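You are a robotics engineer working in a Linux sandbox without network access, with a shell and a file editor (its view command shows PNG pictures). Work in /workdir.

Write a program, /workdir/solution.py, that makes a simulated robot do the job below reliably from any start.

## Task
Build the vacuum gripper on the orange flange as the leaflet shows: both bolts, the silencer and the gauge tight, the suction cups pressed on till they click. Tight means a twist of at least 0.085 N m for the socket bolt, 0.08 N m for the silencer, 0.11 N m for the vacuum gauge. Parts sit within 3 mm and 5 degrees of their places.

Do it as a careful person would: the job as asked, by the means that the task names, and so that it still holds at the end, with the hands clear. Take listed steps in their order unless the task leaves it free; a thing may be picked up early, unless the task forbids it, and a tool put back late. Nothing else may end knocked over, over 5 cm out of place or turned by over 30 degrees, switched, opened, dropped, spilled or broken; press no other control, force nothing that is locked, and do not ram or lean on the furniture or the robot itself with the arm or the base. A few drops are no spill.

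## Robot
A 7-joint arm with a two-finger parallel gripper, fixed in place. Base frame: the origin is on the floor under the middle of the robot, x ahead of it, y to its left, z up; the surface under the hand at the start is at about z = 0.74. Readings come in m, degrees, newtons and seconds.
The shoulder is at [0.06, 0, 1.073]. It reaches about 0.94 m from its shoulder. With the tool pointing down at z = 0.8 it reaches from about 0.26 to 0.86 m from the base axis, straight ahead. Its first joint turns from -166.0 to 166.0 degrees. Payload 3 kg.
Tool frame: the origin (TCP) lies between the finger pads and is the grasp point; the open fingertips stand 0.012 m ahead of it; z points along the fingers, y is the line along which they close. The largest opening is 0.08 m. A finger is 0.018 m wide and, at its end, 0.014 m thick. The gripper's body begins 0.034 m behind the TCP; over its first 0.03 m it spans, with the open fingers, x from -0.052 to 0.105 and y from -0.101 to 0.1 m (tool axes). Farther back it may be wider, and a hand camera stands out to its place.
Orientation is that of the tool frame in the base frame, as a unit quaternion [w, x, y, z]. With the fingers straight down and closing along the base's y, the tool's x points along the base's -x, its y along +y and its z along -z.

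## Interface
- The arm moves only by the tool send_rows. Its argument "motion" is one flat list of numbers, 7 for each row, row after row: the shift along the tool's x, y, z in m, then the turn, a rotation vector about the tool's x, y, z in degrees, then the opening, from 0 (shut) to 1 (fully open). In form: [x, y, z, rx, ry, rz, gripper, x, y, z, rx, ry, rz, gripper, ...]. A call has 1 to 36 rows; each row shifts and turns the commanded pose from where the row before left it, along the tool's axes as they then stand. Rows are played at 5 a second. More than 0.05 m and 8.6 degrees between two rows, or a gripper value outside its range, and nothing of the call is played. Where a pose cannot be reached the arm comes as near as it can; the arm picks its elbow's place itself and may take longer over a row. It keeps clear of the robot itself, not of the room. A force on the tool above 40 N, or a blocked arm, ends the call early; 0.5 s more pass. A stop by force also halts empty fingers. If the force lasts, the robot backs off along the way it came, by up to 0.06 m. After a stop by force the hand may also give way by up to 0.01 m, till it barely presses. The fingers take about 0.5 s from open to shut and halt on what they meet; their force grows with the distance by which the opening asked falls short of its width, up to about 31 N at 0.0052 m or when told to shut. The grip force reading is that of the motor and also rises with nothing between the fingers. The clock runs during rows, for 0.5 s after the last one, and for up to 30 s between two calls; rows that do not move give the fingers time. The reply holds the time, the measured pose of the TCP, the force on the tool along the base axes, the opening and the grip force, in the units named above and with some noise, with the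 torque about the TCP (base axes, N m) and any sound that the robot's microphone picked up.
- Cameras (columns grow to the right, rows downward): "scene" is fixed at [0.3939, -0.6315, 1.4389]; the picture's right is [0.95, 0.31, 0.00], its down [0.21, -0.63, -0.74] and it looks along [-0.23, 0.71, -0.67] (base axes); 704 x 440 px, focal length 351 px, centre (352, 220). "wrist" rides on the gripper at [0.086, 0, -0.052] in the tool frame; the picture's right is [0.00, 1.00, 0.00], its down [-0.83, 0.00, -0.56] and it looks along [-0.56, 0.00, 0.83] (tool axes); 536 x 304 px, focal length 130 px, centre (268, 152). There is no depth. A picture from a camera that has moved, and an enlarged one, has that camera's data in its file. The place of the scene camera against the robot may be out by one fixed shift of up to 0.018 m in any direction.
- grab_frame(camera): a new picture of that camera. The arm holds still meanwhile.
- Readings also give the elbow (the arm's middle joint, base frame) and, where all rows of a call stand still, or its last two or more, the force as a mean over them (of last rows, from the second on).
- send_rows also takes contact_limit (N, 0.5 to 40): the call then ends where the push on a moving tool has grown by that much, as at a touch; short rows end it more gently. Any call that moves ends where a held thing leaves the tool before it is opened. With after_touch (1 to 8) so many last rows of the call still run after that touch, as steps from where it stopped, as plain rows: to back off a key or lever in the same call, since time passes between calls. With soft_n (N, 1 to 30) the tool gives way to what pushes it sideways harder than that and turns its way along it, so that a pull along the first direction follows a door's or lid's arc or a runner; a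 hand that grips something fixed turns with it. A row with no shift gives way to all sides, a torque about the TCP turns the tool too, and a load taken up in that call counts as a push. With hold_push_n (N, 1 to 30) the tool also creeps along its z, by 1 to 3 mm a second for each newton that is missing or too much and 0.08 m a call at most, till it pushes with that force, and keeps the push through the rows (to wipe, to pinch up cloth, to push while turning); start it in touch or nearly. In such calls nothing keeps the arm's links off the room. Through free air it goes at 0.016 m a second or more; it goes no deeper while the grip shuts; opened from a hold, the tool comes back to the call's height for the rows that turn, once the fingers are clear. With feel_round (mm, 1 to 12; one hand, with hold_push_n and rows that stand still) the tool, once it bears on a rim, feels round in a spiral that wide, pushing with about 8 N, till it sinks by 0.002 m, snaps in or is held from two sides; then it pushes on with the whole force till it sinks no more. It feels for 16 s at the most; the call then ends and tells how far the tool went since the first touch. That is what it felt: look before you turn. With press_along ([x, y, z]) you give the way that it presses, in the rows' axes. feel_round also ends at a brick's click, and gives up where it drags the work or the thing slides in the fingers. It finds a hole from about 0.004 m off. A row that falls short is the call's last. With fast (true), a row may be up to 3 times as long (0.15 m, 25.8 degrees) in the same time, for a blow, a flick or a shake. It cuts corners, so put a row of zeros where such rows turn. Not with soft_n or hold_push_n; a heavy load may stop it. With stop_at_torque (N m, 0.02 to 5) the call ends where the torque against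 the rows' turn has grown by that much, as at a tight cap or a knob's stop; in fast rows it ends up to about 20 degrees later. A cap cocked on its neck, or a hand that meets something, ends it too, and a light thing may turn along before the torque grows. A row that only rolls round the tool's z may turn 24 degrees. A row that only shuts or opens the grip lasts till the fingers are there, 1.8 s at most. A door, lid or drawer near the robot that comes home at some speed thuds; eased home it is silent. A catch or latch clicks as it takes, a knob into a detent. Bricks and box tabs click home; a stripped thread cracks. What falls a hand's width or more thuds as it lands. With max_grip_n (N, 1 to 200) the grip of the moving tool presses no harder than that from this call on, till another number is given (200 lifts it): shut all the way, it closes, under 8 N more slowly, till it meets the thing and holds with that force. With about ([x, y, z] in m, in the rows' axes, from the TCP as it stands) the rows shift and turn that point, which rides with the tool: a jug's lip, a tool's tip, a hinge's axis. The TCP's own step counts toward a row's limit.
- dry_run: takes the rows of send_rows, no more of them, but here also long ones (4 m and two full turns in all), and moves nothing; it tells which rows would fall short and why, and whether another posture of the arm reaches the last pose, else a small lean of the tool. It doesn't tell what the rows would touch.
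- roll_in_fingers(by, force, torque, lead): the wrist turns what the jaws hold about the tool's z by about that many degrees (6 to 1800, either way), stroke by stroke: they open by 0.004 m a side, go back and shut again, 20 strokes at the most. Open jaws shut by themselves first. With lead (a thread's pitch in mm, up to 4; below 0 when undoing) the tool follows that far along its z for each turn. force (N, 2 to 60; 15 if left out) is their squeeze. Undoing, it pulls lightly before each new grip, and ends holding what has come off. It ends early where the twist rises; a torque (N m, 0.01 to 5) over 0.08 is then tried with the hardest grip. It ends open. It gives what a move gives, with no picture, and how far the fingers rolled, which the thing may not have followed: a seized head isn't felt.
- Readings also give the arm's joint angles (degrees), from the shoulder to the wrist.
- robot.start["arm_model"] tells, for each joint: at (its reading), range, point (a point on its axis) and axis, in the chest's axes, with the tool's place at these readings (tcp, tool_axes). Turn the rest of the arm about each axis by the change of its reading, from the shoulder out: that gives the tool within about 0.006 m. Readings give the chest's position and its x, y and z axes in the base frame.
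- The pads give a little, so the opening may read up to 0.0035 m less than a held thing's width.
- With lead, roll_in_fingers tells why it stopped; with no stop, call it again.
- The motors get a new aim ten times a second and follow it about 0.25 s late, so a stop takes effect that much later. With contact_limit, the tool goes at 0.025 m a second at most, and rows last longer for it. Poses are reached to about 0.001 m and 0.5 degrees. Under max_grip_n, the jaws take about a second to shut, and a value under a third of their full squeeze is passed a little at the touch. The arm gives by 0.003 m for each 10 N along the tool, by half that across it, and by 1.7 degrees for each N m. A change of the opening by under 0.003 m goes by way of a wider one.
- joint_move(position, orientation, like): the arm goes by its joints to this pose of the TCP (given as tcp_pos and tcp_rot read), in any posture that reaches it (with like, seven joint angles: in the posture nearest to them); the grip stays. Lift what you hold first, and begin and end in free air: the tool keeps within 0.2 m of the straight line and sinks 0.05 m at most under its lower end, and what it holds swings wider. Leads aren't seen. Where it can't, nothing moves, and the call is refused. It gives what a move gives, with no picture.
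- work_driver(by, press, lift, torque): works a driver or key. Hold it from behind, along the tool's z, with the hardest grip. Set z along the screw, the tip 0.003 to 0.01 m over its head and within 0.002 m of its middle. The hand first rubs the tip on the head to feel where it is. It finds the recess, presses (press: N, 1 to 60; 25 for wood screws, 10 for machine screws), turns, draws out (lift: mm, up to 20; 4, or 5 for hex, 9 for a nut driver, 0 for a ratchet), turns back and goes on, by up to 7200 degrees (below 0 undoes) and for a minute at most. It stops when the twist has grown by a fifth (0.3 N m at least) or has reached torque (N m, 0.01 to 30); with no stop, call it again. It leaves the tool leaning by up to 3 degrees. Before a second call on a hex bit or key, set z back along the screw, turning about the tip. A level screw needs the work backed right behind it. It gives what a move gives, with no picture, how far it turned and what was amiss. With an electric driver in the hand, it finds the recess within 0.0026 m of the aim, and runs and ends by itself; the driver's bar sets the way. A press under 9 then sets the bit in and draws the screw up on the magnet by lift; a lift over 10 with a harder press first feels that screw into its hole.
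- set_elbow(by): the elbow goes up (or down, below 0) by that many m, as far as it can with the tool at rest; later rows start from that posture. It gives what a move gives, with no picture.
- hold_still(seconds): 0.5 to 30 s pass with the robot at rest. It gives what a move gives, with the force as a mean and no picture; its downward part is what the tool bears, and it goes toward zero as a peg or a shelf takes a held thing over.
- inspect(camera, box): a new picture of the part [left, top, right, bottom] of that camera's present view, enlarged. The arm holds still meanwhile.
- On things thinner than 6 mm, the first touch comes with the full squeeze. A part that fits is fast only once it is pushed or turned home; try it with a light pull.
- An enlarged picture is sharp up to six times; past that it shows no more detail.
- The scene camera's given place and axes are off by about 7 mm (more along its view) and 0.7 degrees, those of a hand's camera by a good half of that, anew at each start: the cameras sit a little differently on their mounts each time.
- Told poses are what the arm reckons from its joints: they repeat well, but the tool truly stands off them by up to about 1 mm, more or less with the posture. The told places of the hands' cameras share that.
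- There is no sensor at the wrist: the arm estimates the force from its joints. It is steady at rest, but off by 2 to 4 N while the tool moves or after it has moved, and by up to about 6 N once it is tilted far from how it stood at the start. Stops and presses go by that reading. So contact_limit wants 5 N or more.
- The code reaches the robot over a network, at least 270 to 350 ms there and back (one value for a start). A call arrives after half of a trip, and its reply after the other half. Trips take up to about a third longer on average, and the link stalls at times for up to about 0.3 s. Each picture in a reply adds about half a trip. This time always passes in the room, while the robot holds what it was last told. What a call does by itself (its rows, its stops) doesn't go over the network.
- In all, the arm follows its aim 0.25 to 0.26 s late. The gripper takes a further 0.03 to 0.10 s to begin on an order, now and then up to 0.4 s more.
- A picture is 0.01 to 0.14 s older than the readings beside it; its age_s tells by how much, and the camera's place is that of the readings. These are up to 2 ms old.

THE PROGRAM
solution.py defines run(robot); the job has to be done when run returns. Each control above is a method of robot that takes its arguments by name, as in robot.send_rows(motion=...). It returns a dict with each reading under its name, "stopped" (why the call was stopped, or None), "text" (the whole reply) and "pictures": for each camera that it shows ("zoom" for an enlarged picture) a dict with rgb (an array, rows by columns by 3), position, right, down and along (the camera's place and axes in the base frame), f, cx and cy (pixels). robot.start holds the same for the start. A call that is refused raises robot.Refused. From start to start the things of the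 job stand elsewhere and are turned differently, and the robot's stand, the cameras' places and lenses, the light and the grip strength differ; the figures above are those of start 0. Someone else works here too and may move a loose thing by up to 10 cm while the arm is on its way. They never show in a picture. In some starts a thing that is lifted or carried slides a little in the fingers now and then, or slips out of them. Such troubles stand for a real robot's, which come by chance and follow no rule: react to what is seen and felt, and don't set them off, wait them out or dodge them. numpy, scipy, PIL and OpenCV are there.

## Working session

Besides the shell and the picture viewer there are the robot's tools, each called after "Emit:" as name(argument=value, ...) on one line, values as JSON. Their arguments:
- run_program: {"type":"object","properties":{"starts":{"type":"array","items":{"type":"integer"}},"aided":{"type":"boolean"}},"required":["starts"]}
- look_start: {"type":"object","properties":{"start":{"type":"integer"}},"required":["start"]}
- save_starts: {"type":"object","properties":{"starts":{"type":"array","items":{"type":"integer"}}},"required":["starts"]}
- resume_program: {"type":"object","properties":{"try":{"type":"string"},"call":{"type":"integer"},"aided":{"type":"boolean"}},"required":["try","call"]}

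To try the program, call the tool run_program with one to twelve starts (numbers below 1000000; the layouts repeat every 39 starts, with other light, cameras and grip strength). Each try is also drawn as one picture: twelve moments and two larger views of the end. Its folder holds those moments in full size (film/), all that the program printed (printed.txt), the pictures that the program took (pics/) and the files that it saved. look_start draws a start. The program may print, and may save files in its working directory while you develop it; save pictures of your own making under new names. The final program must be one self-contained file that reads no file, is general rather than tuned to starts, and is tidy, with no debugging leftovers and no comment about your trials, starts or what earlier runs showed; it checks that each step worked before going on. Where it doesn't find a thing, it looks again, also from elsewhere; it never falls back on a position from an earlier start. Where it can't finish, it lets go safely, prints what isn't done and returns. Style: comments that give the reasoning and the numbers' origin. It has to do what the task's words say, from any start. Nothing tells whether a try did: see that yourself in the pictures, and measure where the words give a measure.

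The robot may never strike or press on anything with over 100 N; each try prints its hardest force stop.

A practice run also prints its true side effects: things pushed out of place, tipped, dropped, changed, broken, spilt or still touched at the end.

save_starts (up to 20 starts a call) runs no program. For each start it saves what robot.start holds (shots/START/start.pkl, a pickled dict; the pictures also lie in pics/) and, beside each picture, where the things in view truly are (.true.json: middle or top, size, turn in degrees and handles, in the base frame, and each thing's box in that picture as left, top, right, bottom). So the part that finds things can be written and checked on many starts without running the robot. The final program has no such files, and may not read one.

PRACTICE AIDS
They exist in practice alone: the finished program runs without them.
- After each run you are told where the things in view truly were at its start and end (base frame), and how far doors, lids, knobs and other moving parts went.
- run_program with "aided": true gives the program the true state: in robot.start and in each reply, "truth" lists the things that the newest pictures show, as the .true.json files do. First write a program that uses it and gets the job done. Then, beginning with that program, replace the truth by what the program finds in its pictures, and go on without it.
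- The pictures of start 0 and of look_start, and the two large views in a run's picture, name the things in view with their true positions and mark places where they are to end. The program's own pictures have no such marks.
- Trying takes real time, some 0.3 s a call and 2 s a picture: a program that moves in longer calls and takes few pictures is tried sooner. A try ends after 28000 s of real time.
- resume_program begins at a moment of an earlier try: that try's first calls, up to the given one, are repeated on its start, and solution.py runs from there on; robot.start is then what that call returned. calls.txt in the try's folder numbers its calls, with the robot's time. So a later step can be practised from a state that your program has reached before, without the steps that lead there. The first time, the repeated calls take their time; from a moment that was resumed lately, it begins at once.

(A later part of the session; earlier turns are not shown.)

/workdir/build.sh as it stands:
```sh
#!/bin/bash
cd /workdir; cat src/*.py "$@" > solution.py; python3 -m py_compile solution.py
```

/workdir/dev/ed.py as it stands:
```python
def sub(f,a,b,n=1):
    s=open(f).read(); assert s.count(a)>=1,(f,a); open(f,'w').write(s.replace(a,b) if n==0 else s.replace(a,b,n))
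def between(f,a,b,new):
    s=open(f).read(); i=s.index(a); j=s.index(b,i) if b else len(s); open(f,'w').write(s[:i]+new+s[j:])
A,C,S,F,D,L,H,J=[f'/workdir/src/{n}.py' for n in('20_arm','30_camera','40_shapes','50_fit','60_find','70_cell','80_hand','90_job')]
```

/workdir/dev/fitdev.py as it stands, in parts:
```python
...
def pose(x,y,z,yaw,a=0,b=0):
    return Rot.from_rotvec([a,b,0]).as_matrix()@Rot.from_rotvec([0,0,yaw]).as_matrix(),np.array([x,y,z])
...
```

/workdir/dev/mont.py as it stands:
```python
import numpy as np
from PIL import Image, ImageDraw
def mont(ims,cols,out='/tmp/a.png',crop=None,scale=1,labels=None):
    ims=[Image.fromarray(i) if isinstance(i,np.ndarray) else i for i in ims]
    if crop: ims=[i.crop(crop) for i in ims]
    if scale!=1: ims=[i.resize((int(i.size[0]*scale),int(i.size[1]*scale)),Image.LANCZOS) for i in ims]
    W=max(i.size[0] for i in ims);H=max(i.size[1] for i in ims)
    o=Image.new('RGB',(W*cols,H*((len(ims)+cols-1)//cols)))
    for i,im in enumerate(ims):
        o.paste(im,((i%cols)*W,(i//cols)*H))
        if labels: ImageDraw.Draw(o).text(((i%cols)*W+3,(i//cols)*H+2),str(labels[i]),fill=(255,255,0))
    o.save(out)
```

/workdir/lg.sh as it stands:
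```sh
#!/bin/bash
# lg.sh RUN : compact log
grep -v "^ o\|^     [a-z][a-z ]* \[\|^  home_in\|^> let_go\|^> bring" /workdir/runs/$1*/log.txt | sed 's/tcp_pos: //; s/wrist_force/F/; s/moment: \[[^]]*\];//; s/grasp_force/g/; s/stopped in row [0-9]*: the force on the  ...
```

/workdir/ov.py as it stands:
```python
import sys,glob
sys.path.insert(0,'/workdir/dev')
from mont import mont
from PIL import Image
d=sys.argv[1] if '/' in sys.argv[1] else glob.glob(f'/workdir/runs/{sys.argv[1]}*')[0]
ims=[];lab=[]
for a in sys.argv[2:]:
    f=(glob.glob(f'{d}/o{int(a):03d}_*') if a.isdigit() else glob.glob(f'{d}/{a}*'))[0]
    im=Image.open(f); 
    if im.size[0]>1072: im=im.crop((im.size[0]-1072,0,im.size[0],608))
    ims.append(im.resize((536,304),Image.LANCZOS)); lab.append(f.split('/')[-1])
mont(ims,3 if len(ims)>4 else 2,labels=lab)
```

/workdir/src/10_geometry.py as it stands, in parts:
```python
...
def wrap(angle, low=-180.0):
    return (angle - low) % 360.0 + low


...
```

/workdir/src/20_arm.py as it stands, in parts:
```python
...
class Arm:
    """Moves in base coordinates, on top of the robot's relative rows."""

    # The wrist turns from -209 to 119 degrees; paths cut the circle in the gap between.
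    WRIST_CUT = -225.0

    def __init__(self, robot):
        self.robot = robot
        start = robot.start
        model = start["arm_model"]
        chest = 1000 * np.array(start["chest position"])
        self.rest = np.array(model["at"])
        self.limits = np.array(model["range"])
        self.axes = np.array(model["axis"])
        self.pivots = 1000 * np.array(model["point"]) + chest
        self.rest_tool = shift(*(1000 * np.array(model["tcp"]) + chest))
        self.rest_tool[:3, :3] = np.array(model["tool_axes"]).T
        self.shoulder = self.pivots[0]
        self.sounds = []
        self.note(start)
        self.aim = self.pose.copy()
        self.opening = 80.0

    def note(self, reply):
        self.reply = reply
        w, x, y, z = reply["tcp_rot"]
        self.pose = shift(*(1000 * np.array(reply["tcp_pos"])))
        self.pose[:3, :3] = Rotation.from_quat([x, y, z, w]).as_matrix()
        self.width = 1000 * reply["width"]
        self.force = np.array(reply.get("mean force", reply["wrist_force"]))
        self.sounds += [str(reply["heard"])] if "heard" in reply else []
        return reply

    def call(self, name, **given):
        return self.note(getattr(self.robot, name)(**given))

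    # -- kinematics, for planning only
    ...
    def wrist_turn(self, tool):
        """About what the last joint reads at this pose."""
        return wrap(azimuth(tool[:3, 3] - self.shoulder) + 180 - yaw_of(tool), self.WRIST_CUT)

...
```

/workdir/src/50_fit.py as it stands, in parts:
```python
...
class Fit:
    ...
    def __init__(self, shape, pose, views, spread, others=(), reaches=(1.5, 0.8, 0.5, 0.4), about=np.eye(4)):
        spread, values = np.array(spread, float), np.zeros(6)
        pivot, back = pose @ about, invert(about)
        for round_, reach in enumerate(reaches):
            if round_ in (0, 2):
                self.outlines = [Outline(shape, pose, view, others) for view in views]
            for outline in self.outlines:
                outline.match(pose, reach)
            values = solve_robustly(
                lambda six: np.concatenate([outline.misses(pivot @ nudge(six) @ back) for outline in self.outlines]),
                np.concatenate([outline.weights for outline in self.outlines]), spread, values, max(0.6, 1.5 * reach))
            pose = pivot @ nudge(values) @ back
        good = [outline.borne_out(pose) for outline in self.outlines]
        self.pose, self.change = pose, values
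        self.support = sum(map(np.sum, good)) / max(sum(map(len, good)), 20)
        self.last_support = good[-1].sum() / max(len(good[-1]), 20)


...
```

```bash
cd /workdir; cp -r src /tmp/src_027
cat /tmp/t4a.txt | grep -c ok; grep FAIL /tmp/t4a.txt | cut -c1-120; grep -v " ok " /tmp/t4a.txt | cut -c1-100; echo; ./lg.sh 027_start3 200 | sed -n '/==== 10/,$p' | head -40
```

```text
47
start6 r=773 FAIL the hand cannot get at the suction cup 63s
start6 r=773 FAIL the hand cannot get at the suction cup 63s

==== 10 the silencer t=711 call=289 [-31.  21. -12. 118.   6.  42. -47.]
> pick silencer t=711 call=289 [ 342. -575.  754.] tilt 0 yaw 156 lean 0 depth 6
  t=736.9 send_rows {'contact_limit': 8} STOP:stopped in row 11: the force on the tool changed by as much 
     [0.4946, -0.4029, 0.8537]; F: [1.5, 0.4, 1.0];  width: 0.0247; g: 39.4
  height silencer 23.13 want 23.2
  t=818.2 roll_in_fingers {'by': 1440, 'force': 15, 'torque': 0.18, 'lead': 1.4} 
     [0.4941, -0.4028, 0.8514]; F: [1.0, 1.6, 0.4]; mean force: [1.47, 1.45, 0.22];  width: 0.0389; g: 0.1; fingers rolled: 1080.0; strokes: 7
  t=822.1 send_rows {} 
     [0.4958, -0.4025, 0.8634]; F: [-0.1, 1.0, 0.0];  width: 0.0364; g: 0.0; out of reach, approached as far as the arm can: row 6 (row 6: joint 7 at its end (1 is at the shoulder); short by 0.0 m and
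!! TROUBLE the arm did not get where it was sent (it is out of reach) ['run', 'work', 'attempt', 'screw_on']
> recover  t=822 call=322
> survey t=828
  t=829.4 send_rows {} 
     [0.4951, -0.4023, 1.0202]; F: [-0.4, 1.3, -0.2];  width: 0.0604; g: 0.0; out of reach, approached as far as the arm can: row 5 (row 5: joint 7 at its end (1 is at the shoulder); short by 0.006 m 
!! TROUBLE the arm did not get where it was sent (it is out of reach) ['attempt', 'recover', 'survey', 'travel']
> recover  t=829 call=326
> survey t=834
  t=835.6 send_rows {} 
     [0.4938, -0.4022, 1.0639]; F: [-0.6, 0.5, -1.7];  width: 0.0604; g: 0.2; out of reach, approached as far as the arm can: row 2 (row 2: joint 2, 7 at its end (1 is at the shoulder); short by 0.007
!! TROUBLE the arm did not get where it was sent (it is out of reach) ['attempt', 'recover', 'survey', 'travel']
> recover  t=836 call=330
> survey t=841
  t=842.1 send_rows {} 
     [0.4945, -0.401, 1.1064]; F: [0.6, 1.2, -0.5];  width: 0.0604; g: 0.1; out of reach, approached as far as the arm can: row 2 (row 2: joint 7 at its end (1 is at the shoulder); short by 0.006 m an
!! TROUBLE the arm did not get where it was sent (it is out of reach) ['attempt', 'recover', 'survey', 'travel']
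> recover  t=842 call=334
  t=845.6 send_rows {} 
     [0.496, -0.3998, 1.1281]; F: [1.3, 0.8, 0.2];  width: 0.0604; g: 0.1; out of reach, approached as far as the arm can: row 4 (row 4: joint 7 at its end (1 is at the shoulder); short by 0.012 m and
!! TROUBLE the arm did not get where it was sent (it is out of reach) ['work', 'attempt', 'recover', 'withdraw']
> recover  t=846 call=336
  t=849.0 send_rows {} 
     [0.4967, -0.399, 1.1412]; F: [0.9, 0.5, -0.1];  width: 0.0604; g: 0.0; out of reach, approached as far as the arm can: row 3 (row 3: joint 7 at its end (1 is at the shoulder); short by 0.011 m an
!! TROUBLE the arm did not get where it was sent (it is out of reach) ['work', 'attempt', 'recover', 'withdraw']
  t=850.0 send_rows {} 
     [0.4972, -0.3984, 1.1505]; F: [0.7, 0.5, -0.7];  width: 0.0604; g: 0.0; out of reach, approached as far as the arm can: row 1 (row 1: joint 7 at its end (1 is at the shoulder); short by 0.01 m an
END t= 850.0
```

```bash
cd /workdir; sed -n '/==== 11/,$p' runs/027_start27/log.txt | grep -v "^     [a-z][a-z ]* \[" | head -24 | cut -c1-170; echo; sed -n '/==== 3/,$p' runs/027_start5/log.txt | grep -v "^     [a-z][a-z ]* \[" | head -40 | cut -c1-170; echo;  sed -n '/==== 13/,$p' runs/027_start1/log.txt | grep -v "^     [a-z][a-z ]* \[" | head -16 | cut -c1-170
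```

```text
==== 11 the vacuum gauge t=950 call=396 [ 37.  36.  15.  92. -11.  53. -19.]
> pick vacuum gauge t=950 call=396 [415. 594. 753.] tilt 0 yaw -31 lean 10 depth 7
 o123 fit_resting GAUGE 0.87 [-0.44  0.7  -0.02  0.    0.    0.  ]
 o124 fit_resting GAUGE 0.89 [-0.12  0.06 -0.05  0.    0.    0.  ]
 o125 fit_resting GAUGE 0.81 [ 0.01 -0.01  0.02  0.    0.    0.  ]
!! TROUBLE the vacuum gauge is no longer where it was seen ['fetch', 'pick', 'close_on', 'look_again']
> recover  t=958 call=401
> survey t=964
> pick vacuum gauge t=982 call=424 [415. 595. 753.] tilt 0 yaw -31 lean 10 depth 7
 o127 fit_resting GAUGE 0.88 [-0.65  0.45  0.56  0.    0.    0.  ]
 o128 fit_resting GAUGE 0.87 [ 0.33 -0.18  0.51  0.    0.    0.  ]
 o129 fit_resting GAUGE 0.83 [ 0.1  -0.07  0.22  0.    0.    0.  ]
  home_in [-0.21  0.03 -0.64] 5.0s
 o130 fit_resting GAUGE 0.83 [ 0.02 -0.01  0.04  0.    0.    0.  ]
!! TROUBLE the vacuum gauge is no longer where it was seen ['fetch', 'pick', 'close_on', 'look_again']
> recover  t=1003 call=433
> survey t=1009
> pick vacuum gauge t=1062 call=488 [415. 595. 753.] tilt 0 yaw -31 lean 10 depth 7
 o132 fit_resting GAUGE 0.88 [-0.51  0.49 -0.08  0.    0.    0.  ]
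 o133 fit_resting GAUGE 0.87 [ 0.16 -0.18 -0.11  0.    0.    0.  ]
 o134 fit_resting GAUGE 0.79 [-0.02  0.01 -0.04  0.    0.    0.  ]
  home_in [-0.   -0.54 -0.55] 2.7s
 o135 fit_resting GAUGE 0.79 [0. 0. 0. 0. 0. 0.]
!! TROUBLE the vacuum gauge is no longer where it was seen ['fetch', 'pick', 'close_on', 'look_again']

==== 3 the gripper plate t=97 call=65 [ 74.  31.   9. 107.  -7.  42.  42.]
> pick suction cup t=97 call=65 [183. 668. 761.] tilt 0 yaw 230 lean 0 depth -2
 o16 fit_resting CUP 0.88 [ 0.02 -0.32  0.02  0.    0.    0.  ]
 o17 fit_resting CUP 0.88 [-0.   -0.02  0.07  0.    0.    0.  ]
 o18 fit_resting CUP 0.87 [ 0.17  0.09 -0.26  0.    0.    0.  ]
  home_in [ 0.21 -0.02 -0.52] 5.4s
 o19 fit_resting CUP 0.87 [ 0.02  0.02 -0.03  0.    0.    0.  ]
!! TROUBLE the suction cup is no longer where it was seen ['move_away', 'pick', 'close_on', 'look_again']
> recover  t=116 call=74
> survey t=122
> pick suction cup t=139 call=97 [183. 668. 761.] tilt 0 yaw 230 lean 0 depth -2
 o21 fit_resting CUP 0.92 [ 0.28 -0.21  0.05  0.    0.    0.  ]
 o22 fit_resting CUP 0.92 [-0.06  0.12  0.06  0.    0.    0.  ]
 o23 fit_resting CUP 0.92 [ 0.17  0.02 -0.23  0.    0.    0.  ]
  home_in [ 0.58 -0.01  0.47] 2.8s
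 o24 fit_resting CUP 0.92 [ 0.02  0.02 -0.03  0.    0.    0.  ]
!! TROUBLE the suction cup is no longer where it was seen ['move_away', 'pick', 'close_on', 'look_again']
> recover  t=166 call=104
> survey t=172
> pick suction cup t=223 call=157 [183. 668. 761.] tilt 0 yaw 230 lean 0 depth -2
 o26 fit_resting CUP 0.90 [ 0.1  -0.42 -0.29  0.    0.    0.  ]
 o27 fit_resting CUP 0.90 [ 0.1   0.24 -0.26  0.    0.    0.  ]
 o28 fit_resting CUP 0.91 [ 0.02 -0.01  0.    0.    0.    0.  ]
  home_in [0.16 0.3  0.09] 2.8s
 o29 fit_resting CUP 0.91 [ 0.  0. -0.  0.  0.  0.]
!! TROUBLE the suction cup is no longer where it was seen ['move_away', 'pick', 'close_on', 'look_again']
> recover  t=260 call=164
> survey t=266
> pick suction cup t=318 call=217 [183. 668. 761.] tilt 0 yaw 230 lean 0 depth -2
 o31 fit_resting CUP 0.87 [ 0.25 -0.4   0.08  0.    0.    0.  ]
 o32 fit_resting CUP 0.88 [-0.08 -0.07  0.08  0.    0.    0.  ]
 o33 fit_resting CUP 0.92 [ 0.08  0.18 -0.36  0.    0.    0.  ]
  home_in [-0.11 -0.17  0.73] 2.7s
 o34 fit_resting CUP 0.91 [ 0.07  0.07 -0.08  0.    0.    0.  ]
!! TROUBLE the suction cup is no longer where it was seen ['move_away', 'pick', 'close_on', 'look_again']
> recover  t=355 call=224
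> survey t=361
> pick suction cup t=416 call=278 [183. 668. 761.] tilt 0 yaw 230 lean 0 depth -2
 o36 fit_resting CUP 0.91 [ 0.44 -0.79  0.    0.    0.    0.  ]
 o37 fit_resting CUP 0.90 [-0.23 -0.14 -0.    0.    0.    0.  ]

==== 13 suction cup 2 t=1015 call=409 [33. 51.  4. 59. -3. 90.  2.]
> pick suction cup t=1015 call=409 [548. 519. 754.] tilt 0 yaw -113 lean 20 depth -2
 o137 fit_resting CUP 0.89 [0.01 0.19 0.15 0.   0.   0.  ]
 o138 fit_resting CUP 0.89 [ 0.02 -0.14  0.14  0.    0.    0.  ]
 o139 fit_resting CUP 0.84 [ 0.06  0.04 -0.72  0.    0.    0.  ]
  home_in [-0.42  0.18 -0.15] 7.5s
 o140 fit_resting CUP 0.83 [ 0.02  0.03 -0.1   0.    0.    0.  ]
!! TROUBLE the suction cup is no longer where it was seen ['fetch', 'pick', 'close_on', 'look_again']
> recover  t=1032 call=420
> survey t=1037
> pick suction cup t=1056 call=443 [548. 519. 753.] tilt 0 yaw -113 lean 20 depth -2
 o142 fit_resting CUP 0.88 [0.28 0.25 0.28 0.   0.   0.  ]
 o143 fit_resting CUP 0.87 [-0.06 -0.08  0.27  0.    0.    0.  ]
 o144 fit_resting CUP 0.84 [ 0.04  0.   -0.22  0.    0.    0.  ]
  home_in [-0.53 -0.25  0.83] 2.7s
 o145 fit_resting CUP 0.84 [ 0.    0.01 -0.02  0.    0.    0.  ]
```

```bash
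cd /workdir; ls runs/027_start3 | grep -v "^o[0-9]" | head -30; grep -n "roll_in" runs/027_start3/calls.txt; sed -n '318,324p' runs/027_start3/calls.txt | cut -c1-400; for d in runs/026* runs/027*; do grep -A1 "roll_in_fingers" $d/log.txt | grep -o "STOP:.\{20\}\|fingers rolled.*" | tr '\n' ' '; echo; done | cut -c1-250; ./lg.sh 027_start16 260 | sed -n '/==== 10/,$p' | head -14
```

```text
calls.txt
film
film.png
log.txt
pics
printed.txt
solution.py
state00.pkl
state01.pkl
state02.pkl
state03.pkl
state04.pkl
state05.pkl
state06.pkl
state07.pkl
state08.pkl
state09.pkl
state10.pkl
320:320 818.2 s roll_in_fingers
318 751.7 s send_rows
319 753.1 s send_rows
320 818.2 s roll_in_fingers
321 819.9 s send_rows
322 822.1 s send_rows
323 824.0 s hold_still
324 826.0 s send_rows
fingers rolled: 1070.0; strokes: 7 STOP:the twist at the wri fingers rolled: 27.0; strokes: 2; stopped: the twist at the wrist rose to the torque asked for STOP:the twist at the wri fingers rolled: 45.0; strokes: 2; stopped: the twist at the wrist ro
fingers rolled: 1080.0; strokes: 7 STOP:the twist at the wri fingers rolled: 2.0; strokes: 2; stopped: the twist at the wrist rose to the torque asked for STOP:the twist at the wri fingers rolled: 1032.0; strokes: 8; stopped: the twist at the wrist r

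fingers rolled: 1080.0; strokes: 7 STOP:the twist at the wri fingers rolled: 2.0; strokes: 2; stopped: the twist at the wrist rose to the torque asked for STOP:the twist at the wri fingers rolled: 1041.0; strokes: 8; stopped: the twist at the wrist r

fingers rolled: 1070.0; strokes: 7 STOP:the twist at the wri fingers rolled: 17.0; strokes: 2; stopped: the twist at the wrist rose to the torque asked for 
fingers rolled: 1080.0; strokes: 7 STOP:the twist at the wri fingers rolled: 2.0; strokes: 2; stopped: the twist at the wrist rose to the torque asked for fingers rolled: 1080.0; strokes: 7 STOP:the twist at the wri fingers rolled: 2.0; strokes: 2; s

fingers rolled: 1080.0; strokes: 7 STOP:the twist at the wri fingers rolled: 32.0; strokes: 2; stopped: the twist at the wrist rose to the torque asked for fingers rolled: 1070.0; strokes: 7 STOP:the twist at the wri fingers rolled: 2.0; strokes: 2; 
fingers rolled: 1070.0; strokes: 7 STOP:the twist at the wri fingers rolled: 2.0; strokes: 2; stopped: the twist at the wrist rose to the torque asked for fingers rolled: 1070.0; strokes: 7 STOP:the twist at the wri fingers rolled: 1.0; strokes: 2; s
fingers rolled: 1070.0; strokes: 7 STOP:the twist at the wri fingers rolled: 2.0; strokes: 2; stopped: the twist at the wrist rose to the torque asked for fingers rolled: 1070.0; strokes: 7 STOP:the twist at the wri fingers rolled: 2.0; strokes: 2; s
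fingers rolled: 1080.0; strokes: 7 STOP:the twist at the wri fingers rolled: 12.0; strokes: 2; stopped: the twist at the wrist rose to the torque asked for fingers rolled: 1080.0; strokes: 7 STOP:the twist at the wri fingers rolled: 2.0; strokes: 2; 
fingers rolled: 1070.0; strokes: 7 STOP:the twist at the wri fingers rolled: 45.0; strokes: 2; stopped: the twist at the wrist rose to the torque asked for fingers rolled: 1070.0; strokes: 7 STOP:the twist at the wri fingers rolled: 1.0; strokes: 2; 
fingers rolled: 1070.0; strokes: 7 STOP:the twist at the wri fingers rolled: 18.0; strokes: 2; stopped: the twist at the wrist rose to the torque asked for fingers rolled: 1070.0; strokes: 7 STOP:the twist at the wri fingers rolled: 2.0; strokes: 2; 
fingers rolled: 1070.0; strokes: 7 STOP:the twist at the wri fingers rolled: 22.0; strokes: 2; stopped: the twist at the wrist rose to the torque asked for fingers rolled: 1070.0; strokes: 7 STOP:the twist at the wri fingers rolled: 2.0; strokes: 2; 
fingers rolled: 1070.0; strokes: 7 STOP:the twist at the wri fingers rolled: 17.0; strokes: 2; stopped: the twist at the wrist rose to the torque asked for 
fingers rolled: 1080.0; strokes: 7 


fingers rolled: 1070.0; strokes: 7 STOP:the twist at the wri fingers rolled: 2.0; strokes: 2; stopped: the twist at the wrist rose to the torque asked for 
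fingers rolled: 1080.0; strokes: 7 



==== 10 the silencer t=724 call=259 [ 28.  24.  28. 115. -16.  44. -34.]
> pick silencer t=724 call=259 [666. 389. 754.] tilt 0 yaw -107 lean 0 depth 6
  t=753.3 send_rows {'contact_limit': 8} STOP:stopped in row 11: the force on the tool changed by as much 
     [0.4042, 0.4944, 0.857]; F: [-2.4, -0.3, 0.9];  width: 0.0252; g: 26.3
  t=770.3 send_rows {'contact_limit': 8} STOP:stopped in row 11: the force on the tool changed by as much 
     [0.4036, 0.4942, 0.8539]; F: [-1.9, -1.6, 0.4];  width: 0.0252; g: 25.8
  height silencer 23.15 want 23.2
  t=849.0 roll_in_fingers {'by': 1440, 'force': 15, 'torque': 0.18, 'lead': 1.4} 
     [0.4036, 0.4942, 0.851]; F: [-2.6, -0.2, -1.0]; mean force: [-2.14, -0.69, -0.77];  width: 0.0395; g: 0.1; fingers rolled: 1080.0; strokes: 7
  t=853.1 send_rows {} 
     [0.4044, 0.4943, 0.8631]; F: [-1.1, 0.4, -0.1];  width: 0.0364; g: 0.1; out of reach, approached as far as the arm can: row 6 (row 6: joint 7 at its end (1 is at the shoulder); short by 0.0 m and 6.0 degrees)
!! TROUBLE the arm did not get where it was sent (it is out of reach) ['run', 'work', 'attempt', 'screw_on']
> recover  t=853 call=307
> survey t=859
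```

```bash
cd /workdir; cat > solution.py <<'E'
def run(robot):
    s=robot.start; print(s['joint angles'],s['tcp_pos'],s['tcp_rot'],s['elbow'],s['text'][-600:])
E
for d in runs/027_start3 runs/027_start16 runs/027_start11; do grep "^====" $d/log.txt | cut -c1-100; done
```

```text
==== 0 finding the flange t=0 call=0 [-20. -40.  -9. 160.  -6.  60. -24.]
==== 1 looking over the bench t=22 call=15 [ -64.   24.   21.  118.  -13.   40. -172.]
==== 2 the adapter disc t=45 call=35 [-48.  30.   6.  83.  -3.  67.   4.]
==== 3 the gripper plate t=130 call=85 [-30.  25. -12. 118.   9.  37.  96.]
==== 4 putting in bolt 1 t=174 call=114 [-54.  23.  11. 118.  -7.  40. -30.]
==== 5 putting in bolt 2 t=213 call=144 [-60.  23.  15. 118.  -9.  40. -74.]
==== 6 tightening bolt 1 t=252 call=172 [-45.  22.   4. 118.  -3.  39.  87.]
==== 7 tightening bolt 2 t=463 call=210 [-36.  17.  -9. 118.   6.  45. -79.]
==== 8 putting the key back t=650 call=244 [-20.  18. -22. 119.  10.  43.  -6.]
==== 9 the ejector cartridge t=670 call=258 [-46.  44. -22.  84.  20.  53. -29.]
==== 10 the silencer t=711 call=289 [-31.  21. -12. 118.   6.  42. -47.]
==== 0 finding the flange t=0 call=0 [ 55.  -3.   0. 125.   0.  58.  55.]
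==== 1 looking over the bench t=21 call=15 [  18.   29.   39.  116.  -26.   44. -165.]
==== 2 the adapter disc t=43 call=35 [ 40.  33.  18.  80. -11.  68.  14.]
==== 3 the gripper plate t=87 call=58 [  16.   34.   41.  115.  -32.   43. -157.]
==== 4 putting in bolt 1 t=129 call=87 [ 54.  23.   1. 117.  -1.  40.  47.]
==== 5 putting in bolt 2 t=162 call=113 [ 31.  25.  22. 117. -15.  40. -62.]
==== 6 tightening bolt 1 t=205 call=144 [ 53.  24.   2. 116.  14.  39.  88.]
==== 7 tightening bolt 2 t=419 call=188 [  15.   24.   41.  115.  -18.   49. -106.]
==== 8 putting the key back t=673 call=220 [ 33.  20.  24. 117. -11.  42. -16.]
==== 9 the ejector cartridge t=693 call=234 [ 22.  25.  12. 115.  -8.  37.  -1.]
==== 10 the silencer t=724 call=259 [ 28.  24.  28. 115. -16.  44. -34.]
==== 0 finding the flange t=0 call=0 [ 29. -14.   1. 137.   0.  57.  30.]
==== 1 looking over the bench t=21 call=15 [   3.   38.   42.  105.  -32.   50. -160.]
==== 2 the adapter disc t=42 call=35 [ 29.  40.  19.  70. -13.  72.   3.]
==== 3 the gripper plate t=90 call=66 [ 26.  33.  16. 106. -13.  43.  14.]
==== 4 putting in bolt 1 t=177 call=125 [ 18.  32.  26. 105. -19.  48. -27.]
==== 5 putting in bolt 2 t=211 call=151 [ 11.  34.  31. 104. -24.  48. -71.]
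==== 6 tightening bolt 1 t=258 call=180 [22. 36. 14. 97. 23. 59. 61.]
==== 7 tightening bolt 2 t=452 call=228 [ 22.  27.  20. 104. -11.  50. -39.]
==== 8 putting the key back t=624 call=256 [ 12.  30.  34. 105. -20.  52. -98.]
==== 9 the ejector cartridge t=650 call=274 [ 14.  50.  10.  71.  -8.  59. -18.]
==== 10 the silencer t=687 call=301 [ 21.  30.  22. 105. -14.  48. -35.]
==== 11 the vacuum gauge t=854 call=359 [ 31.  28.  11. 106.  -7.  48. -19.]
==== 12 suction cup 1 t=998 call=407 [ 28.  27.  11. 104.  -6.  50. -19.]
==== 13 suction cup 2 t=1034 call=432 [31. 40.  6. 80. -3. 70.  7.]
==== 14 suction cup 3 t=1064 call=455 [ 23.  24.  13. 109.  -8.  49. -41.]
==== 15 suction cup 4 t=1094 call=478 [ 32.  33.  19.  95. -14.  56. -34.]
```

Emit:
resume_program(try="027_start3", call=320)

```text
start 3: the program ran to its end; ended at 818 s after 0 calls; force stops 0; side effects: none; picture: runs/028_start3/film.png
truly, at the start (base frame, m): adapter disc middle [0.59, -0.509, 0.747], turned 46.0 degrees; gripper plate middle [0.62, -0.235, 0.764], turned -140.0 degrees; ejector cartridge middle [0.403, -0.5, 0.758], turned 121.0 degrees; socket bolt middle [0.396, -0.3, 0.756], turned -57.0 degrees; socket bolt middle [0.28, -0.371, 0.756], turned -107.0 degrees; silencer middle [0.343, -0.576, 0.753], turned 80.0 degrees; vacuum gauge middle [0.303, -0.411, 0.753], turned 5.0 degrees; suction cup middle [0.694, -0.462, 0.753], turned 179.0 degrees; suction cup middle [0.513, -0.492, 0.753], turned -145.0 degrees; suction cup middle [0.183, -0.49, 0.753], turned 142.0 degrees; suction cup middle [0.405, -0.368, 0.753], turned -28.0 degrees
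truly, at the end (base frame, m): gripper plate middle [0.495, -0.403, 0.827], turned -135.0 degrees; socket bolt middle [0.482, -0.416, 0.801], turned -57.0 degrees; socket bolt middle [0.508, -0.39, 0.801], turned 110.0 degrees; silencer middle [0.495, -0.403, 0.837], turned 104.0 degrees; vacuum gauge middle [0.303, -0.411, 0.753], turned 5.0 degrees; suction cup middle [0.513, -0.492, 0.753], turned -145.0 degrees; suction cup middle [0.183, -0.49, 0.753], turned 142.0 degrees; suction cup middle [0.405, -0.368, 0.753], turned -28.0 degrees; peg board middle [0.315, -0.506, 0.747], turned -135.0 degrees; drilled block middle [0.42, -0.613, 0.751], turned -135.0 degrees; hex key middle [0.384, -0.649, 0.793], turned -135.0 degrees; leaflet middle [0.782, -0.572, 0.873], turned -135.0 degrees
[-3.5, 33.7, -40.2, 116.6, 33.0, 41.4, 116.3] [0.4942, -0.4026, 0.8516] [-0.001, 1.0, -0.008, 0.001] [0.2839, -0.067, 1.301] t: 818.2
tcp_pos: [0.4942, -0.4026, 0.8516]
tcp_rot: [-0.001, 1.0, -0.008, 0.001]
wrist_force: [1.0, 1.6, 0.4]
mean force: [1.47, 1.45, 0.22]
moment: [-0.14, 0.09, -0.1]
width: 0.0389
grasp_force: 0.1
joint angles: [-3.5, 33.7, -40.2, 116.6, 33.0, 41.4, 116.3]
elbow: [0.2839, -0.067, 1.301]
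chest position: [0.0002, 0.0001, 1.073]
chest axes: [[1.0, 0.0, 0.0], [0.0, 1.0, 0.0], [0.0, 0.0, 1.0]]
fingers rolled: 1080.0
strokes: 7
```

```bash
cd /workdir; cat > /tmp/e.py <<'E'
exec(open('/workdir/dev/ed.py').read())
sub(A,'''    # The wrist turns from -209 to 119 degrees; paths cut the circle in the gap between.
    WRIST_CUT = -225.0

''','')
sub(A,'''        self.sounds = []
        self.note(start)''','''        self.sounds, self.cut = [], 0.0
        self.note(start)''')
sub(A,'''        self.sounds += [str(reply["heard"])] if "heard" in reply else []
''','''        self.sounds += [str(reply["heard"])] if "heard" in reply else []
        # The wrist turns from -209 to 119 degrees; paths cut the circle in the gap between.
        # With the elbow swung aside the gap lies elsewhere, so the cut keeps clear of the present pose.
        now = wrap(self.wrist_turn(self.pose), reply["joint angles"][6] - 180)
        self.cut = np.clip(-225, now - 350, now - 10)
''')
sub(A,'self.WRIST_CUT','self.cut')
sub(F,'''        self.last_support = good[-1].sum() / max(len(good[-1]), 20)
''','''        # A picture in which nearly all of it is hidden speaks neither for nor against.
        self.last_support = (good[-1].sum() + 5) / (len(good[-1]) + 10)
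''')
E
python3 /tmp/e.py; ./build.sh; ./lg.sh 027_start1/ 230 2>/dev/null | tail -5; grep -B3 -A1 "out of reach, appr" runs/027_start1/log.txt | tail -8 | cut -c1-300; echo; sed -n '/==== 3/,/==== 4/p' runs/027_start4/log.txt | grep -v "^     [a-z][a-z ]* \[" | grep -A30 "pick gripper" | head -60| cut -c1-150; sed -n '/==== 6/,$p' runs/027_start4/log.txt | head -24 | cut -c1-150
```

```text
     suction cup [548. 518. 754.] tilt 0 1.08
> pick suction cup t=1352 call=689 [548. 518. 754.] tilt 0 yaw -113 lean 20 depth -2
  t=1366.5 send_rows {} 
     tcp_pos: [0.7105, 0.3285, 1.02]; wrist_force: [0.0, -0.9, 1.0]; moment: [0.27, -0.21, -0.04]; width: 0.0396; grasp_force: 0.0; out of reach, approached as far as the arm can: row 2 (row 2: joint 1 at its end (1 is at the shoulder); short by 0.024 m and 2.0 degrees)
!! TROUBLE the arm did not get where it was sent (it is out of reach) ['fetch', 'pick', 'close_on', 'travel']
  t=1367.5 send_rows {} 
     tcp_pos: [0.7109, 0.3269, 1.0253]; wrist_force: [0.1, -0.8, 1.2]; moment: [0.03, 0.08, -0.05]; width: 0.0396; grasp_force: 0.1; out of reach, approached as far as the arm can: row 1 (row 1: joint 1 at its end (1 is at the shoulder); short by 0.015 m and 0.0 degrees)
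END t= 1367.5

> pick gripper plate t=187 call=108 [284. 751. 763.] tilt 0 yaw -7 lean 0 depth 6
 o32 fit_resting PLATE 0.89 [-0.04  0.5   0.64  0.    0.   -0.01]
 o33 fit_resting PLATE 0.89 [ 0.29  0.17  0.64  0.    0.   -0.01]
 o34 fit_resting PLATE 0.90 [-0.07  0.17 -0.13  0.    0.    0.01]
  home_in [-0.23  0.42 -0.5 ] 5.1s
 o35 fit_resting PLATE 0.91 [-0.03  0.08  0.02  0.    0.   -0.01]
 o36 check_grip PLATE 0.88 [ 0.01  0.11  0.19  0.12  0.02 -0.49]
> bring flange t=208 call=120
 o37 check_grip PLATE 0.48 [ 0.04 -0.37  0.71  0.24  1.49 -1.54]
 o38 check_grip PLATE 0.55 [ 0.78 -0.19 -1.26 -0.31  1.08 -2.4 ]
 o39 bring FLANGE 0.90 [0.32 0.26 0.08 0.   0.   0.09]
 o40 check_grip PLATE 0.42 [ 0.05 -0.36  0.71 -0.47  0.44 -1.3 ]
 o41 check_grip PLATE 0.42 [-0.11 -0.06 -0.66 -0.35  0.5  -1.18]
 o42 bring FLANGE 0.89 [-0.11 -0.02  0.21  0.    0.    0.03]
  home_in [-0.18 -0.26  0.02] 5.5s
  t=225.4 send_rows {'contact_limit': 14} STOP:stopped in row 6: the force on the tool changed by as much a
     tcp_pos: [0.509, 0.5305, 0.8401]; wrist_force: [-0.8, -0.8, -1.3]; moment: [-0.13, -0.09, 0.02]; width: 0.0193; grasp_force: 29.2
> bring flange t=227 call=131
 o43 check_grip PLATE 0.36 [ 0.05 -0.36  0.75 -0.11  0.65  0.34]
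 o44 check_grip PLATE 0.42 [-0.02 -0.16 -0.68 -0.2   1.32 -1.61]
 o45 bring FLANGE 0.82 [-0.17 -0.16 -0.02  0.    0.    0.02]
 o46 check_grip PLATE 0.38 [ 0.03 -0.36  0.77 -0.   -0.13  0.02]
 o47 check_grip PLATE 0.35 [ 0.   -0.36 -0.16 -0.17 -0.43  0.02]
 o48 bring FLANGE 0.82 [ 0.04 -0.03  0.15  0.    0.   -0.01]
  home_in [-0.14  0.14  0.22] 5.5s
  t=239.1 send_rows {'contact_limit': 14} STOP:stopped in row 5: the force on the tool changed by as much a
     tcp_pos: [0.5089, 0.5317, 0.8413]; wrist_force: [-1.9, 1.2, -1.6]; moment: [-0.22, -0.26, -0.02]; width: 0.0193; grasp_force: 28.4
  t=256.5 send_rows {'hold_push_n': 14, 'feel_round': 3, 'press_along': [-0.0008604844527468965, 0.00996561063878964, 0.9999499718341427]} 
     tcp_pos: [0.5063, 0.532, 0.8407]; wrist_force: [-0.5, 1.3, 3.1]; mean force: [-0.5, -0.73, 5.45]; moment: [-0.05, -0.26, -0.02]; width: 0.0193; g
> bring flange t=260 call=145
 o49 check_grip PLATE 0.34 [0.14 0.23 1.04 0.77 0.09 0.54]
--
> pick gripper plate t=364 call=236 [232. 720. 763.] tilt 0 yaw -93 lean 0 depth 6
 o62 fit_resting PLATE 0.93 [0.13 0.68 0.45 0.   0.   0.13]
 o63 fit_resting PLATE 0.92 [0.11 0.03 0.45 0.   0.   0.13]
 o64 fit_resting PLATE 0.91 [-0.12  0.13  0.14  0.    0.    0.  ]
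  home_in [-0.44 -0.07  0.51] 4.8s
 o65 fit_resting PLATE 0.89 [-0.01  0.11  0.02  0.    0.    0.  ]
 o66 check_grip PLATE 0.88 [-0.14  0.02  0.3  -0.19  0.05 -0.22]
> bring flange t=405 call=248
 o67 check_grip PLATE 0.88 [-0.09 -0.01  0.29 -0.09  0.09 -0.27]
 o68 bring FLANGE 0.86 [ 0.16 -0.05 -0.03  0.    0.    0.03]
 o69 check_grip PLATE 0.87 [-0.06 -0.02  0.25 -0.11  0.02 -0.28]
 o70 bring FLANGE 0.89 [-0.03 -0.04  0.11  0.    0.   -0.01]
  home_in [0.39 0.05 0.28] 7.0s
  t=421.3 send_rows {'contact_limit': 14} 
     tcp_pos: [0.5091, 0.5299, 0.8311]; wrist_force: [-2.2, -0.9, 5.9]; moment: [-0.13, -0.01, 0.02]; width: 0.0196; grasp_force: 28.7
> let_go  t=421 call=260
 o71 height_over FLANGE 0.88 [-0.17  0.17  0.02  0.    0.   -0.  ]
 o72 height_over PLATE 0.89 [ 0.22  0.03 -0.04 -0.02 -0.08  0.  ]
 o73 height_over PLATE 0.89 [ 0.22  0.03  0.02 -0.02 -0.08  0.  ]
  height gripper plate 13.76 want 14.0
==== 4 putting in bolt 1 t=427 call=265 [ 68.  39. -21.  92.  17.  52.  30.]
==== 6 tightening bolt 1 t=502 call=321 [ 74.  41. -28.  91.  23.  53.  74.]
> draw_nearer hex key drilled block t=502 call=321
> pick hex key t=502 call=321 [758. 482. 794.] tilt 0 yaw -122 lean -20 depth 0 ROUGH
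 o98 fit_resting KEY 0.88 [ 0.11  1.28 -1.13  0.    0.    3.84]
 o99 fit_resting KEY 0.82 [ 0.91  1.94 -1.06  0.    0.    3.83]
 o100 fit_resting KEY 0.94 [ 0.24  0.48 -0.1   0.    0.    0.07]
  home_in [ 0.1  -0.11  0.32] 2.5s
 o101 fit_resting KEY 0.90 [-0.2  -0.32  0.35  0.    0.   -0.04]
> let_go  t=517 call=330
> survey t=520
     drilled block [688. 492. 752.] tilt 0 1.06
     hex key [724. 458. 794.] tilt 0 0.00
     peg board [612. 349. 750.] tilt 0 1.26
     gauge stand [473. 671. 745.] tilt 0 1.21
     suction cup [617. 560. 754.] tilt 0 1.23
     suction cup [812. 327. 755.] tilt 0 1.16
     suction cup [324. 531. 753.] tilt 0 1.05
     suction cup [555. 266. 754.] tilt 0 0.96
     vacuum gauge [386. 624. 753.] tilt 0 0.89
     silencer [705. 150. 755.] tilt 0 1.21
     ejector cartridge [413. 416. 759.] tilt 0 1.12
!! TROUBLE the hand cannot get hold of the hex key ['work', 'attempt', 'tighten_bolt', 'take_key']
> recover  t=540 call=354
> survey t=553
```

```bash
cd /workdir; python3 ov.py runs/027_start4 36 37 38 41; sed -n '/==== 4/,$p' runs/027_start9/log.txt | grep -v "^     [a-z][a-z ]* \[\|^  home_in" | sed 's/tcp_pos: //; s/wrist_force/F/; s/moment: \[[^]]*\];//' | cut -c1-130 | sed -n '22,130p'; grep "     socket bolt" runs/027_start9/log.txt
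```

```text
> pick socket bolt t=266 call=157 [593. 180. 755.] tilt 0 yaw -121 lean 0 depth 8
 o46 fit_resting BOLT 0.95 [ 0.47  0.53 -0.07  0.    0.    0.  ]
 o47 fit_resting BOLT 0.95 [ 0.15  0.23 -0.13  0.    0.    0.  ]
 o48 fit_resting BOLT 0.96 [ 0.07 -0.05  0.01  0.    0.    0.  ]
 o49 fit_resting BOLT 0.84 [-0.02 -0.13  0.15  0.    0.    0.  ]
 o50 check_grip BOLT 0.81 [-0.01  0.12 -0.13  1.23  0.2   0.  ]
> put_down  t=280 call=167
  t=286.0 send_rows {'contact_limit': 10} 
     [0.5926, 0.0902, 0.7757]; F: [-1.3, 0.3, 4.0];  width: 0.0084; grasp_force: 24.1
> let_go  t=286 call=170
> pick socket bolt t=291 call=173 [596.  90. 756.] tilt 1 yaw -130 lean 0 depth 8
 o51 fit_resting BOLT 0.82 [-0.65 -0.46 -0.29  0.    0.    0.  ]
 o52 fit_resting BOLT 0.82 [ 0.27  0.13 -0.13  0.    0.    0.  ]
 o53 fit_resting BOLT 0.71 [-0.13 -0.26  0.59  0.    0.    0.  ]
 o54 fit_resting BOLT 0.74 [-0.11 -0.19  0.28  0.    0.    0.  ]
 o55 check_grip BOLT 0.84 [-0.03  0.2   0.26  0.13 -0.93  0.  ]
> put_down  t=302 call=183
  t=308.0 send_rows {'contact_limit': 10} 
     [0.5941, 0.0899, 0.7763]; F: [-3.5, 0.6, 4.5];  width: 0.0092; grasp_force: 23.9
> let_go  t=308 call=186
> pick socket bolt t=312 call=188 [597.  90. 756.] tilt 1 yaw -130 lean 0 depth 8
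 o56 fit_resting BOLT 0.85 [-0.61 -0.15 -0.31  0.    0.    0.  ]
 o57 fit_resting BOLT 0.87 [-0.02  0.12 -0.21  0.    0.    0.  ]
 o58 fit_resting BOLT 0.84 [ 0.19  0.27 -0.43  0.    0.    0.  ]
 o59 fit_resting BOLT 0.85 [-0.04 -0.05  0.11  0.    0.    0.  ]
 o60 check_grip BOLT 0.86 [-0.02  0.15  0.08  0.03 -0.58  0.  ]
> put_down  t=323 call=198
  t=329.3 send_rows {'contact_limit': 10} 
     [0.5933, 0.0899, 0.776]; F: [0.8, 0.3, 5.9];  width: 0.0088; grasp_force: 24.2
> let_go  t=329 call=201
> pick socket bolt t=335 call=205 [596.  90. 756.] tilt 1 yaw -130 lean 0 depth 8
 o61 fit_resting BOLT 0.95 [-0.77  0.36 -0.27  0.    0.    0.  ]
 o62 fit_resting BOLT 0.96 [ 0.21  0.   -0.22  0.    0.    0.  ]
 o63 fit_resting BOLT 0.86 [ 0.07 -0.16  0.17  0.    0.    0.  ]
 o64 fit_resting BOLT 0.80 [ 0.06 -0.08  0.02  0.    0.    0.  ]
 o65 check_grip BOLT 0.83 [-0.01  0.14  0.1   0.23 -0.07  0.  ]
> put_down  t=346 call=215
  t=352.2 send_rows {'contact_limit': 10} 
     [0.5934, 0.0904, 0.7769]; F: [-0.4, -0.4, 3.3];  width: 0.0084; grasp_force: 23.9
> let_go  t=352 call=218
> pick socket bolt t=356 call=220 [596.  91. 756.] tilt 1 yaw -130 lean 0 depth 8
 o66 fit_resting BOLT 0.96 [-0.18  0.07 -0.3   0.    0.    0.  ]
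 o67 fit_resting BOLT 0.96 [ 0.14  0.04 -0.27  0.    0.    0.  ]
 o68 fit_resting BOLT 0.93 [ 0.12  0.26 -0.39  0.    0.    0.  ]
 o69 fit_resting BOLT 0.91 [-0.15 -0.13  0.3   0.    0.    0.  ]
 o70 check_grip BOLT 0.86 [-0.03  0.19 -0.04  0.42 -0.08  0.  ]
> put_down  t=369 call=232
  t=375.5 send_rows {'contact_limit': 10} 
     [0.5932, 0.0906, 0.7769]; F: [-2.2, -1.6, 0.9];  width: 0.0092; grasp_force: 23.8
> let_go  t=376 call=235
> pick socket bolt t=379 call=237 [596.  91. 756.] tilt 1 yaw -130 lean 0 depth 8
 o71 fit_resting BOLT 0.96 [-0.09 -0.02 -0.33  0.    0.    0.  ]
 o72 fit_resting BOLT 0.96 [ 0.21  0.29 -0.27  0.    0.    0.  ]
 o73 fit_resting BOLT 0.94 [ 0.06 -0.02  0.04  0.    0.    0.  ]
 o74 fit_resting BOLT 0.91 [ 0.03 -0.03 -0.01  0.    0.    0.  ]
 o75 check_grip BOLT 0.86 [-0.    0.14  0.08  0.21  0.11  0.  ]
> put_down  t=390 call=247
  t=397.0 send_rows {'contact_limit': 10} 
     [0.5943, 0.0909, 0.7762]; F: [-1.3, -0.2, 2.3];  width: 0.0088; grasp_force: 24.0
> let_go  t=397 call=250
> pick socket bolt t=400 call=252 [597.  91. 755.] tilt 1 yaw -130 lean 0 depth 8
 o76 fit_resting BOLT 0.95 [-0.5   0.29 -0.26  0.    0.    0.  ]
 o77 fit_resting BOLT 0.95 [ 0.17 -0.06 -0.23  0.    0.    0.  ]
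 o78 fit_resting BOLT 0.93 [-0.14 -0.27  0.71  0.    0.    0.  ]
 o79 fit_resting BOLT 0.91 [-0.07 -0.02  0.02  0.    0.    0.  ]
 o80 check_grip BOLT 0.87 [-0.    0.12  0.21  0.34 -0.21  0.  ]
> put_down  t=416 call=266
  t=422.6 send_rows {'contact_limit': 10} 
     [0.5933, 0.0899, 0.7774]; F: [-2.9, -2.2, 4.0];  width: 0.0084; grasp_force: 24.2
> let_go  t=423 call=269
> pick socket bolt t=426 call=271 [597.  90. 756.] tilt 0 yaw -130 lean 0 depth 8
 o81 fit_resting BOLT 0.99 [-0.07  0.1  -0.36  0.    0.    0.  ]
 o82 fit_resting BOLT 0.99 [ 0.25  0.07 -0.33  0.    0.    0.  ]
 o83 fit_resting BOLT 0.92 [-0.15 -0.05  0.43  0.    0.    0.  ]
 o84 fit_resting BOLT 0.92 [-0.08 -0.05  0.14  0.    0.    0.  ]
 o85 check_grip BOLT 0.87 [-0.03  0.13  0.16 -0.31 -0.3   0.  ]
> put_down  t=437 call=281
  t=443.1 send_rows {'contact_limit': 10} 
     [0.5943, 0.0899, 0.7764]; F: [-2.5, 3.4, 4.5];  width: 0.0092; grasp_force: 24.1
> let_go  t=443 call=284
> pick socket bolt t=447 call=286 [597.  91. 756.] tilt 1 yaw -130 lean 0 depth 8
 o86 fit_resting BOLT 0.93 [-0.52  0.62 -0.13  0.    0.    0.  ]
 o87 fit_resting BOLT 0.93 [-0.16 -0.05 -0.17  0.    0.    0.  ]
 o88 fit_resting BOLT 0.70 [ 0.26  0.16 -0.32  0.    0.    0.  ]
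 o89 fit_resting BOLT 0.37 [-0.42  0.35 -0.19  0.    0.    0.  ]
 o90 check_grip BOLT 0.33 [-0.01  0.23 -0.07  0.1  -0.76  0.  ]
 o91 check_grip BOLT 0.28 [ 0.49  0.25  0.13  0.11 -0.75  0.  ]
!! TROUBLE the socket bolt does not show in the fingers as it should ['mount', 'fetch', 'pick', 'check_grip']
> recover  t=458 call=296
 o92 check_grip BOLT 0.28 [-0.01  0.25 -0.08  0.   -0.65  0.  ]
 o93 check_grip BOLT 0.23 [-0.17  0.07 -0.13 -0.   -0.53  0.  ]
!! TROUBLE the socket bolt does not show in the fingers as it should ['work', 'attempt', 'recover', 'check_grip']
> put_down  t=462 call=299
  t=468.4 send_rows {'contact_limit': 10} 
     [0.5946, 0.0905, 0.7759]; F: [0.6, -1.1, 2.2];  width: 0.0088; grasp_force: 23.8
> let_go  t=468 call=302
> survey t=472
> survey t=502
> pick socket bolt t=516 call=347 [598.  90. 755.] tilt 0 yaw -130 lean 0 depth 8
 o96 fit_resting BOLT 0.96 [0.18 0.88 0.05 0.   0.   0.  ]
 o97 fit_resting BOLT 0.96 [-0.1  -0.06 -0.05  0.    0.    0.  ]
 o98 fit_resting BOLT 0.93 [-0.14 -0.24  0.62  0.    0.    0.  ]
 o99 fit_resting BOLT 0.92 [ 0.02 -0.01 -0.02  0.    0.    0.  ]
 o100 check_grip BOLT 0.86 [-0.03  0.12 -0.02  0.56 -0.05  0.  ]
> put_down  t=541 call=359
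  t=547.4 send_rows {'contact_limit': 10} 
     [0.5938, 0.0901, 0.7772]; F: [-1.6, 0.4, 3.1];  width: 0.0084; grasp_force: 23.7
> let_go  t=547 call=362
> pick socket bolt t=551 call=364 [597.  91. 756.] tilt 1 yaw -130 lean 0 depth 8
     socket bolt [593. 180. 755.] tilt 0 1.18
     socket bolt [667. 527. 756.] tilt 0 1.17
     socket bolt [593. 180. 755.] tilt 0 1.17
     socket bolt [667. 528. 755.] tilt 0 1.15
     socket bolt [598.  91. 756.] tilt 0 1.17
     socket bolt [598.  90. 755.] tilt 0 1.17
     socket bolt [616. 101. 743.] tilt 86 1.05
     socket bolt [602.  75. 744.] tilt 86 1.00
     socket bolt [612.  82. 743.] tilt 86 0.95
     socket bolt [589. 105. 744.] tilt 86 1.04
     socket bolt [595.  90. 744.] tilt 86 0.87
     socket bolt [598. 105. 743.] tilt 86 1.04
```

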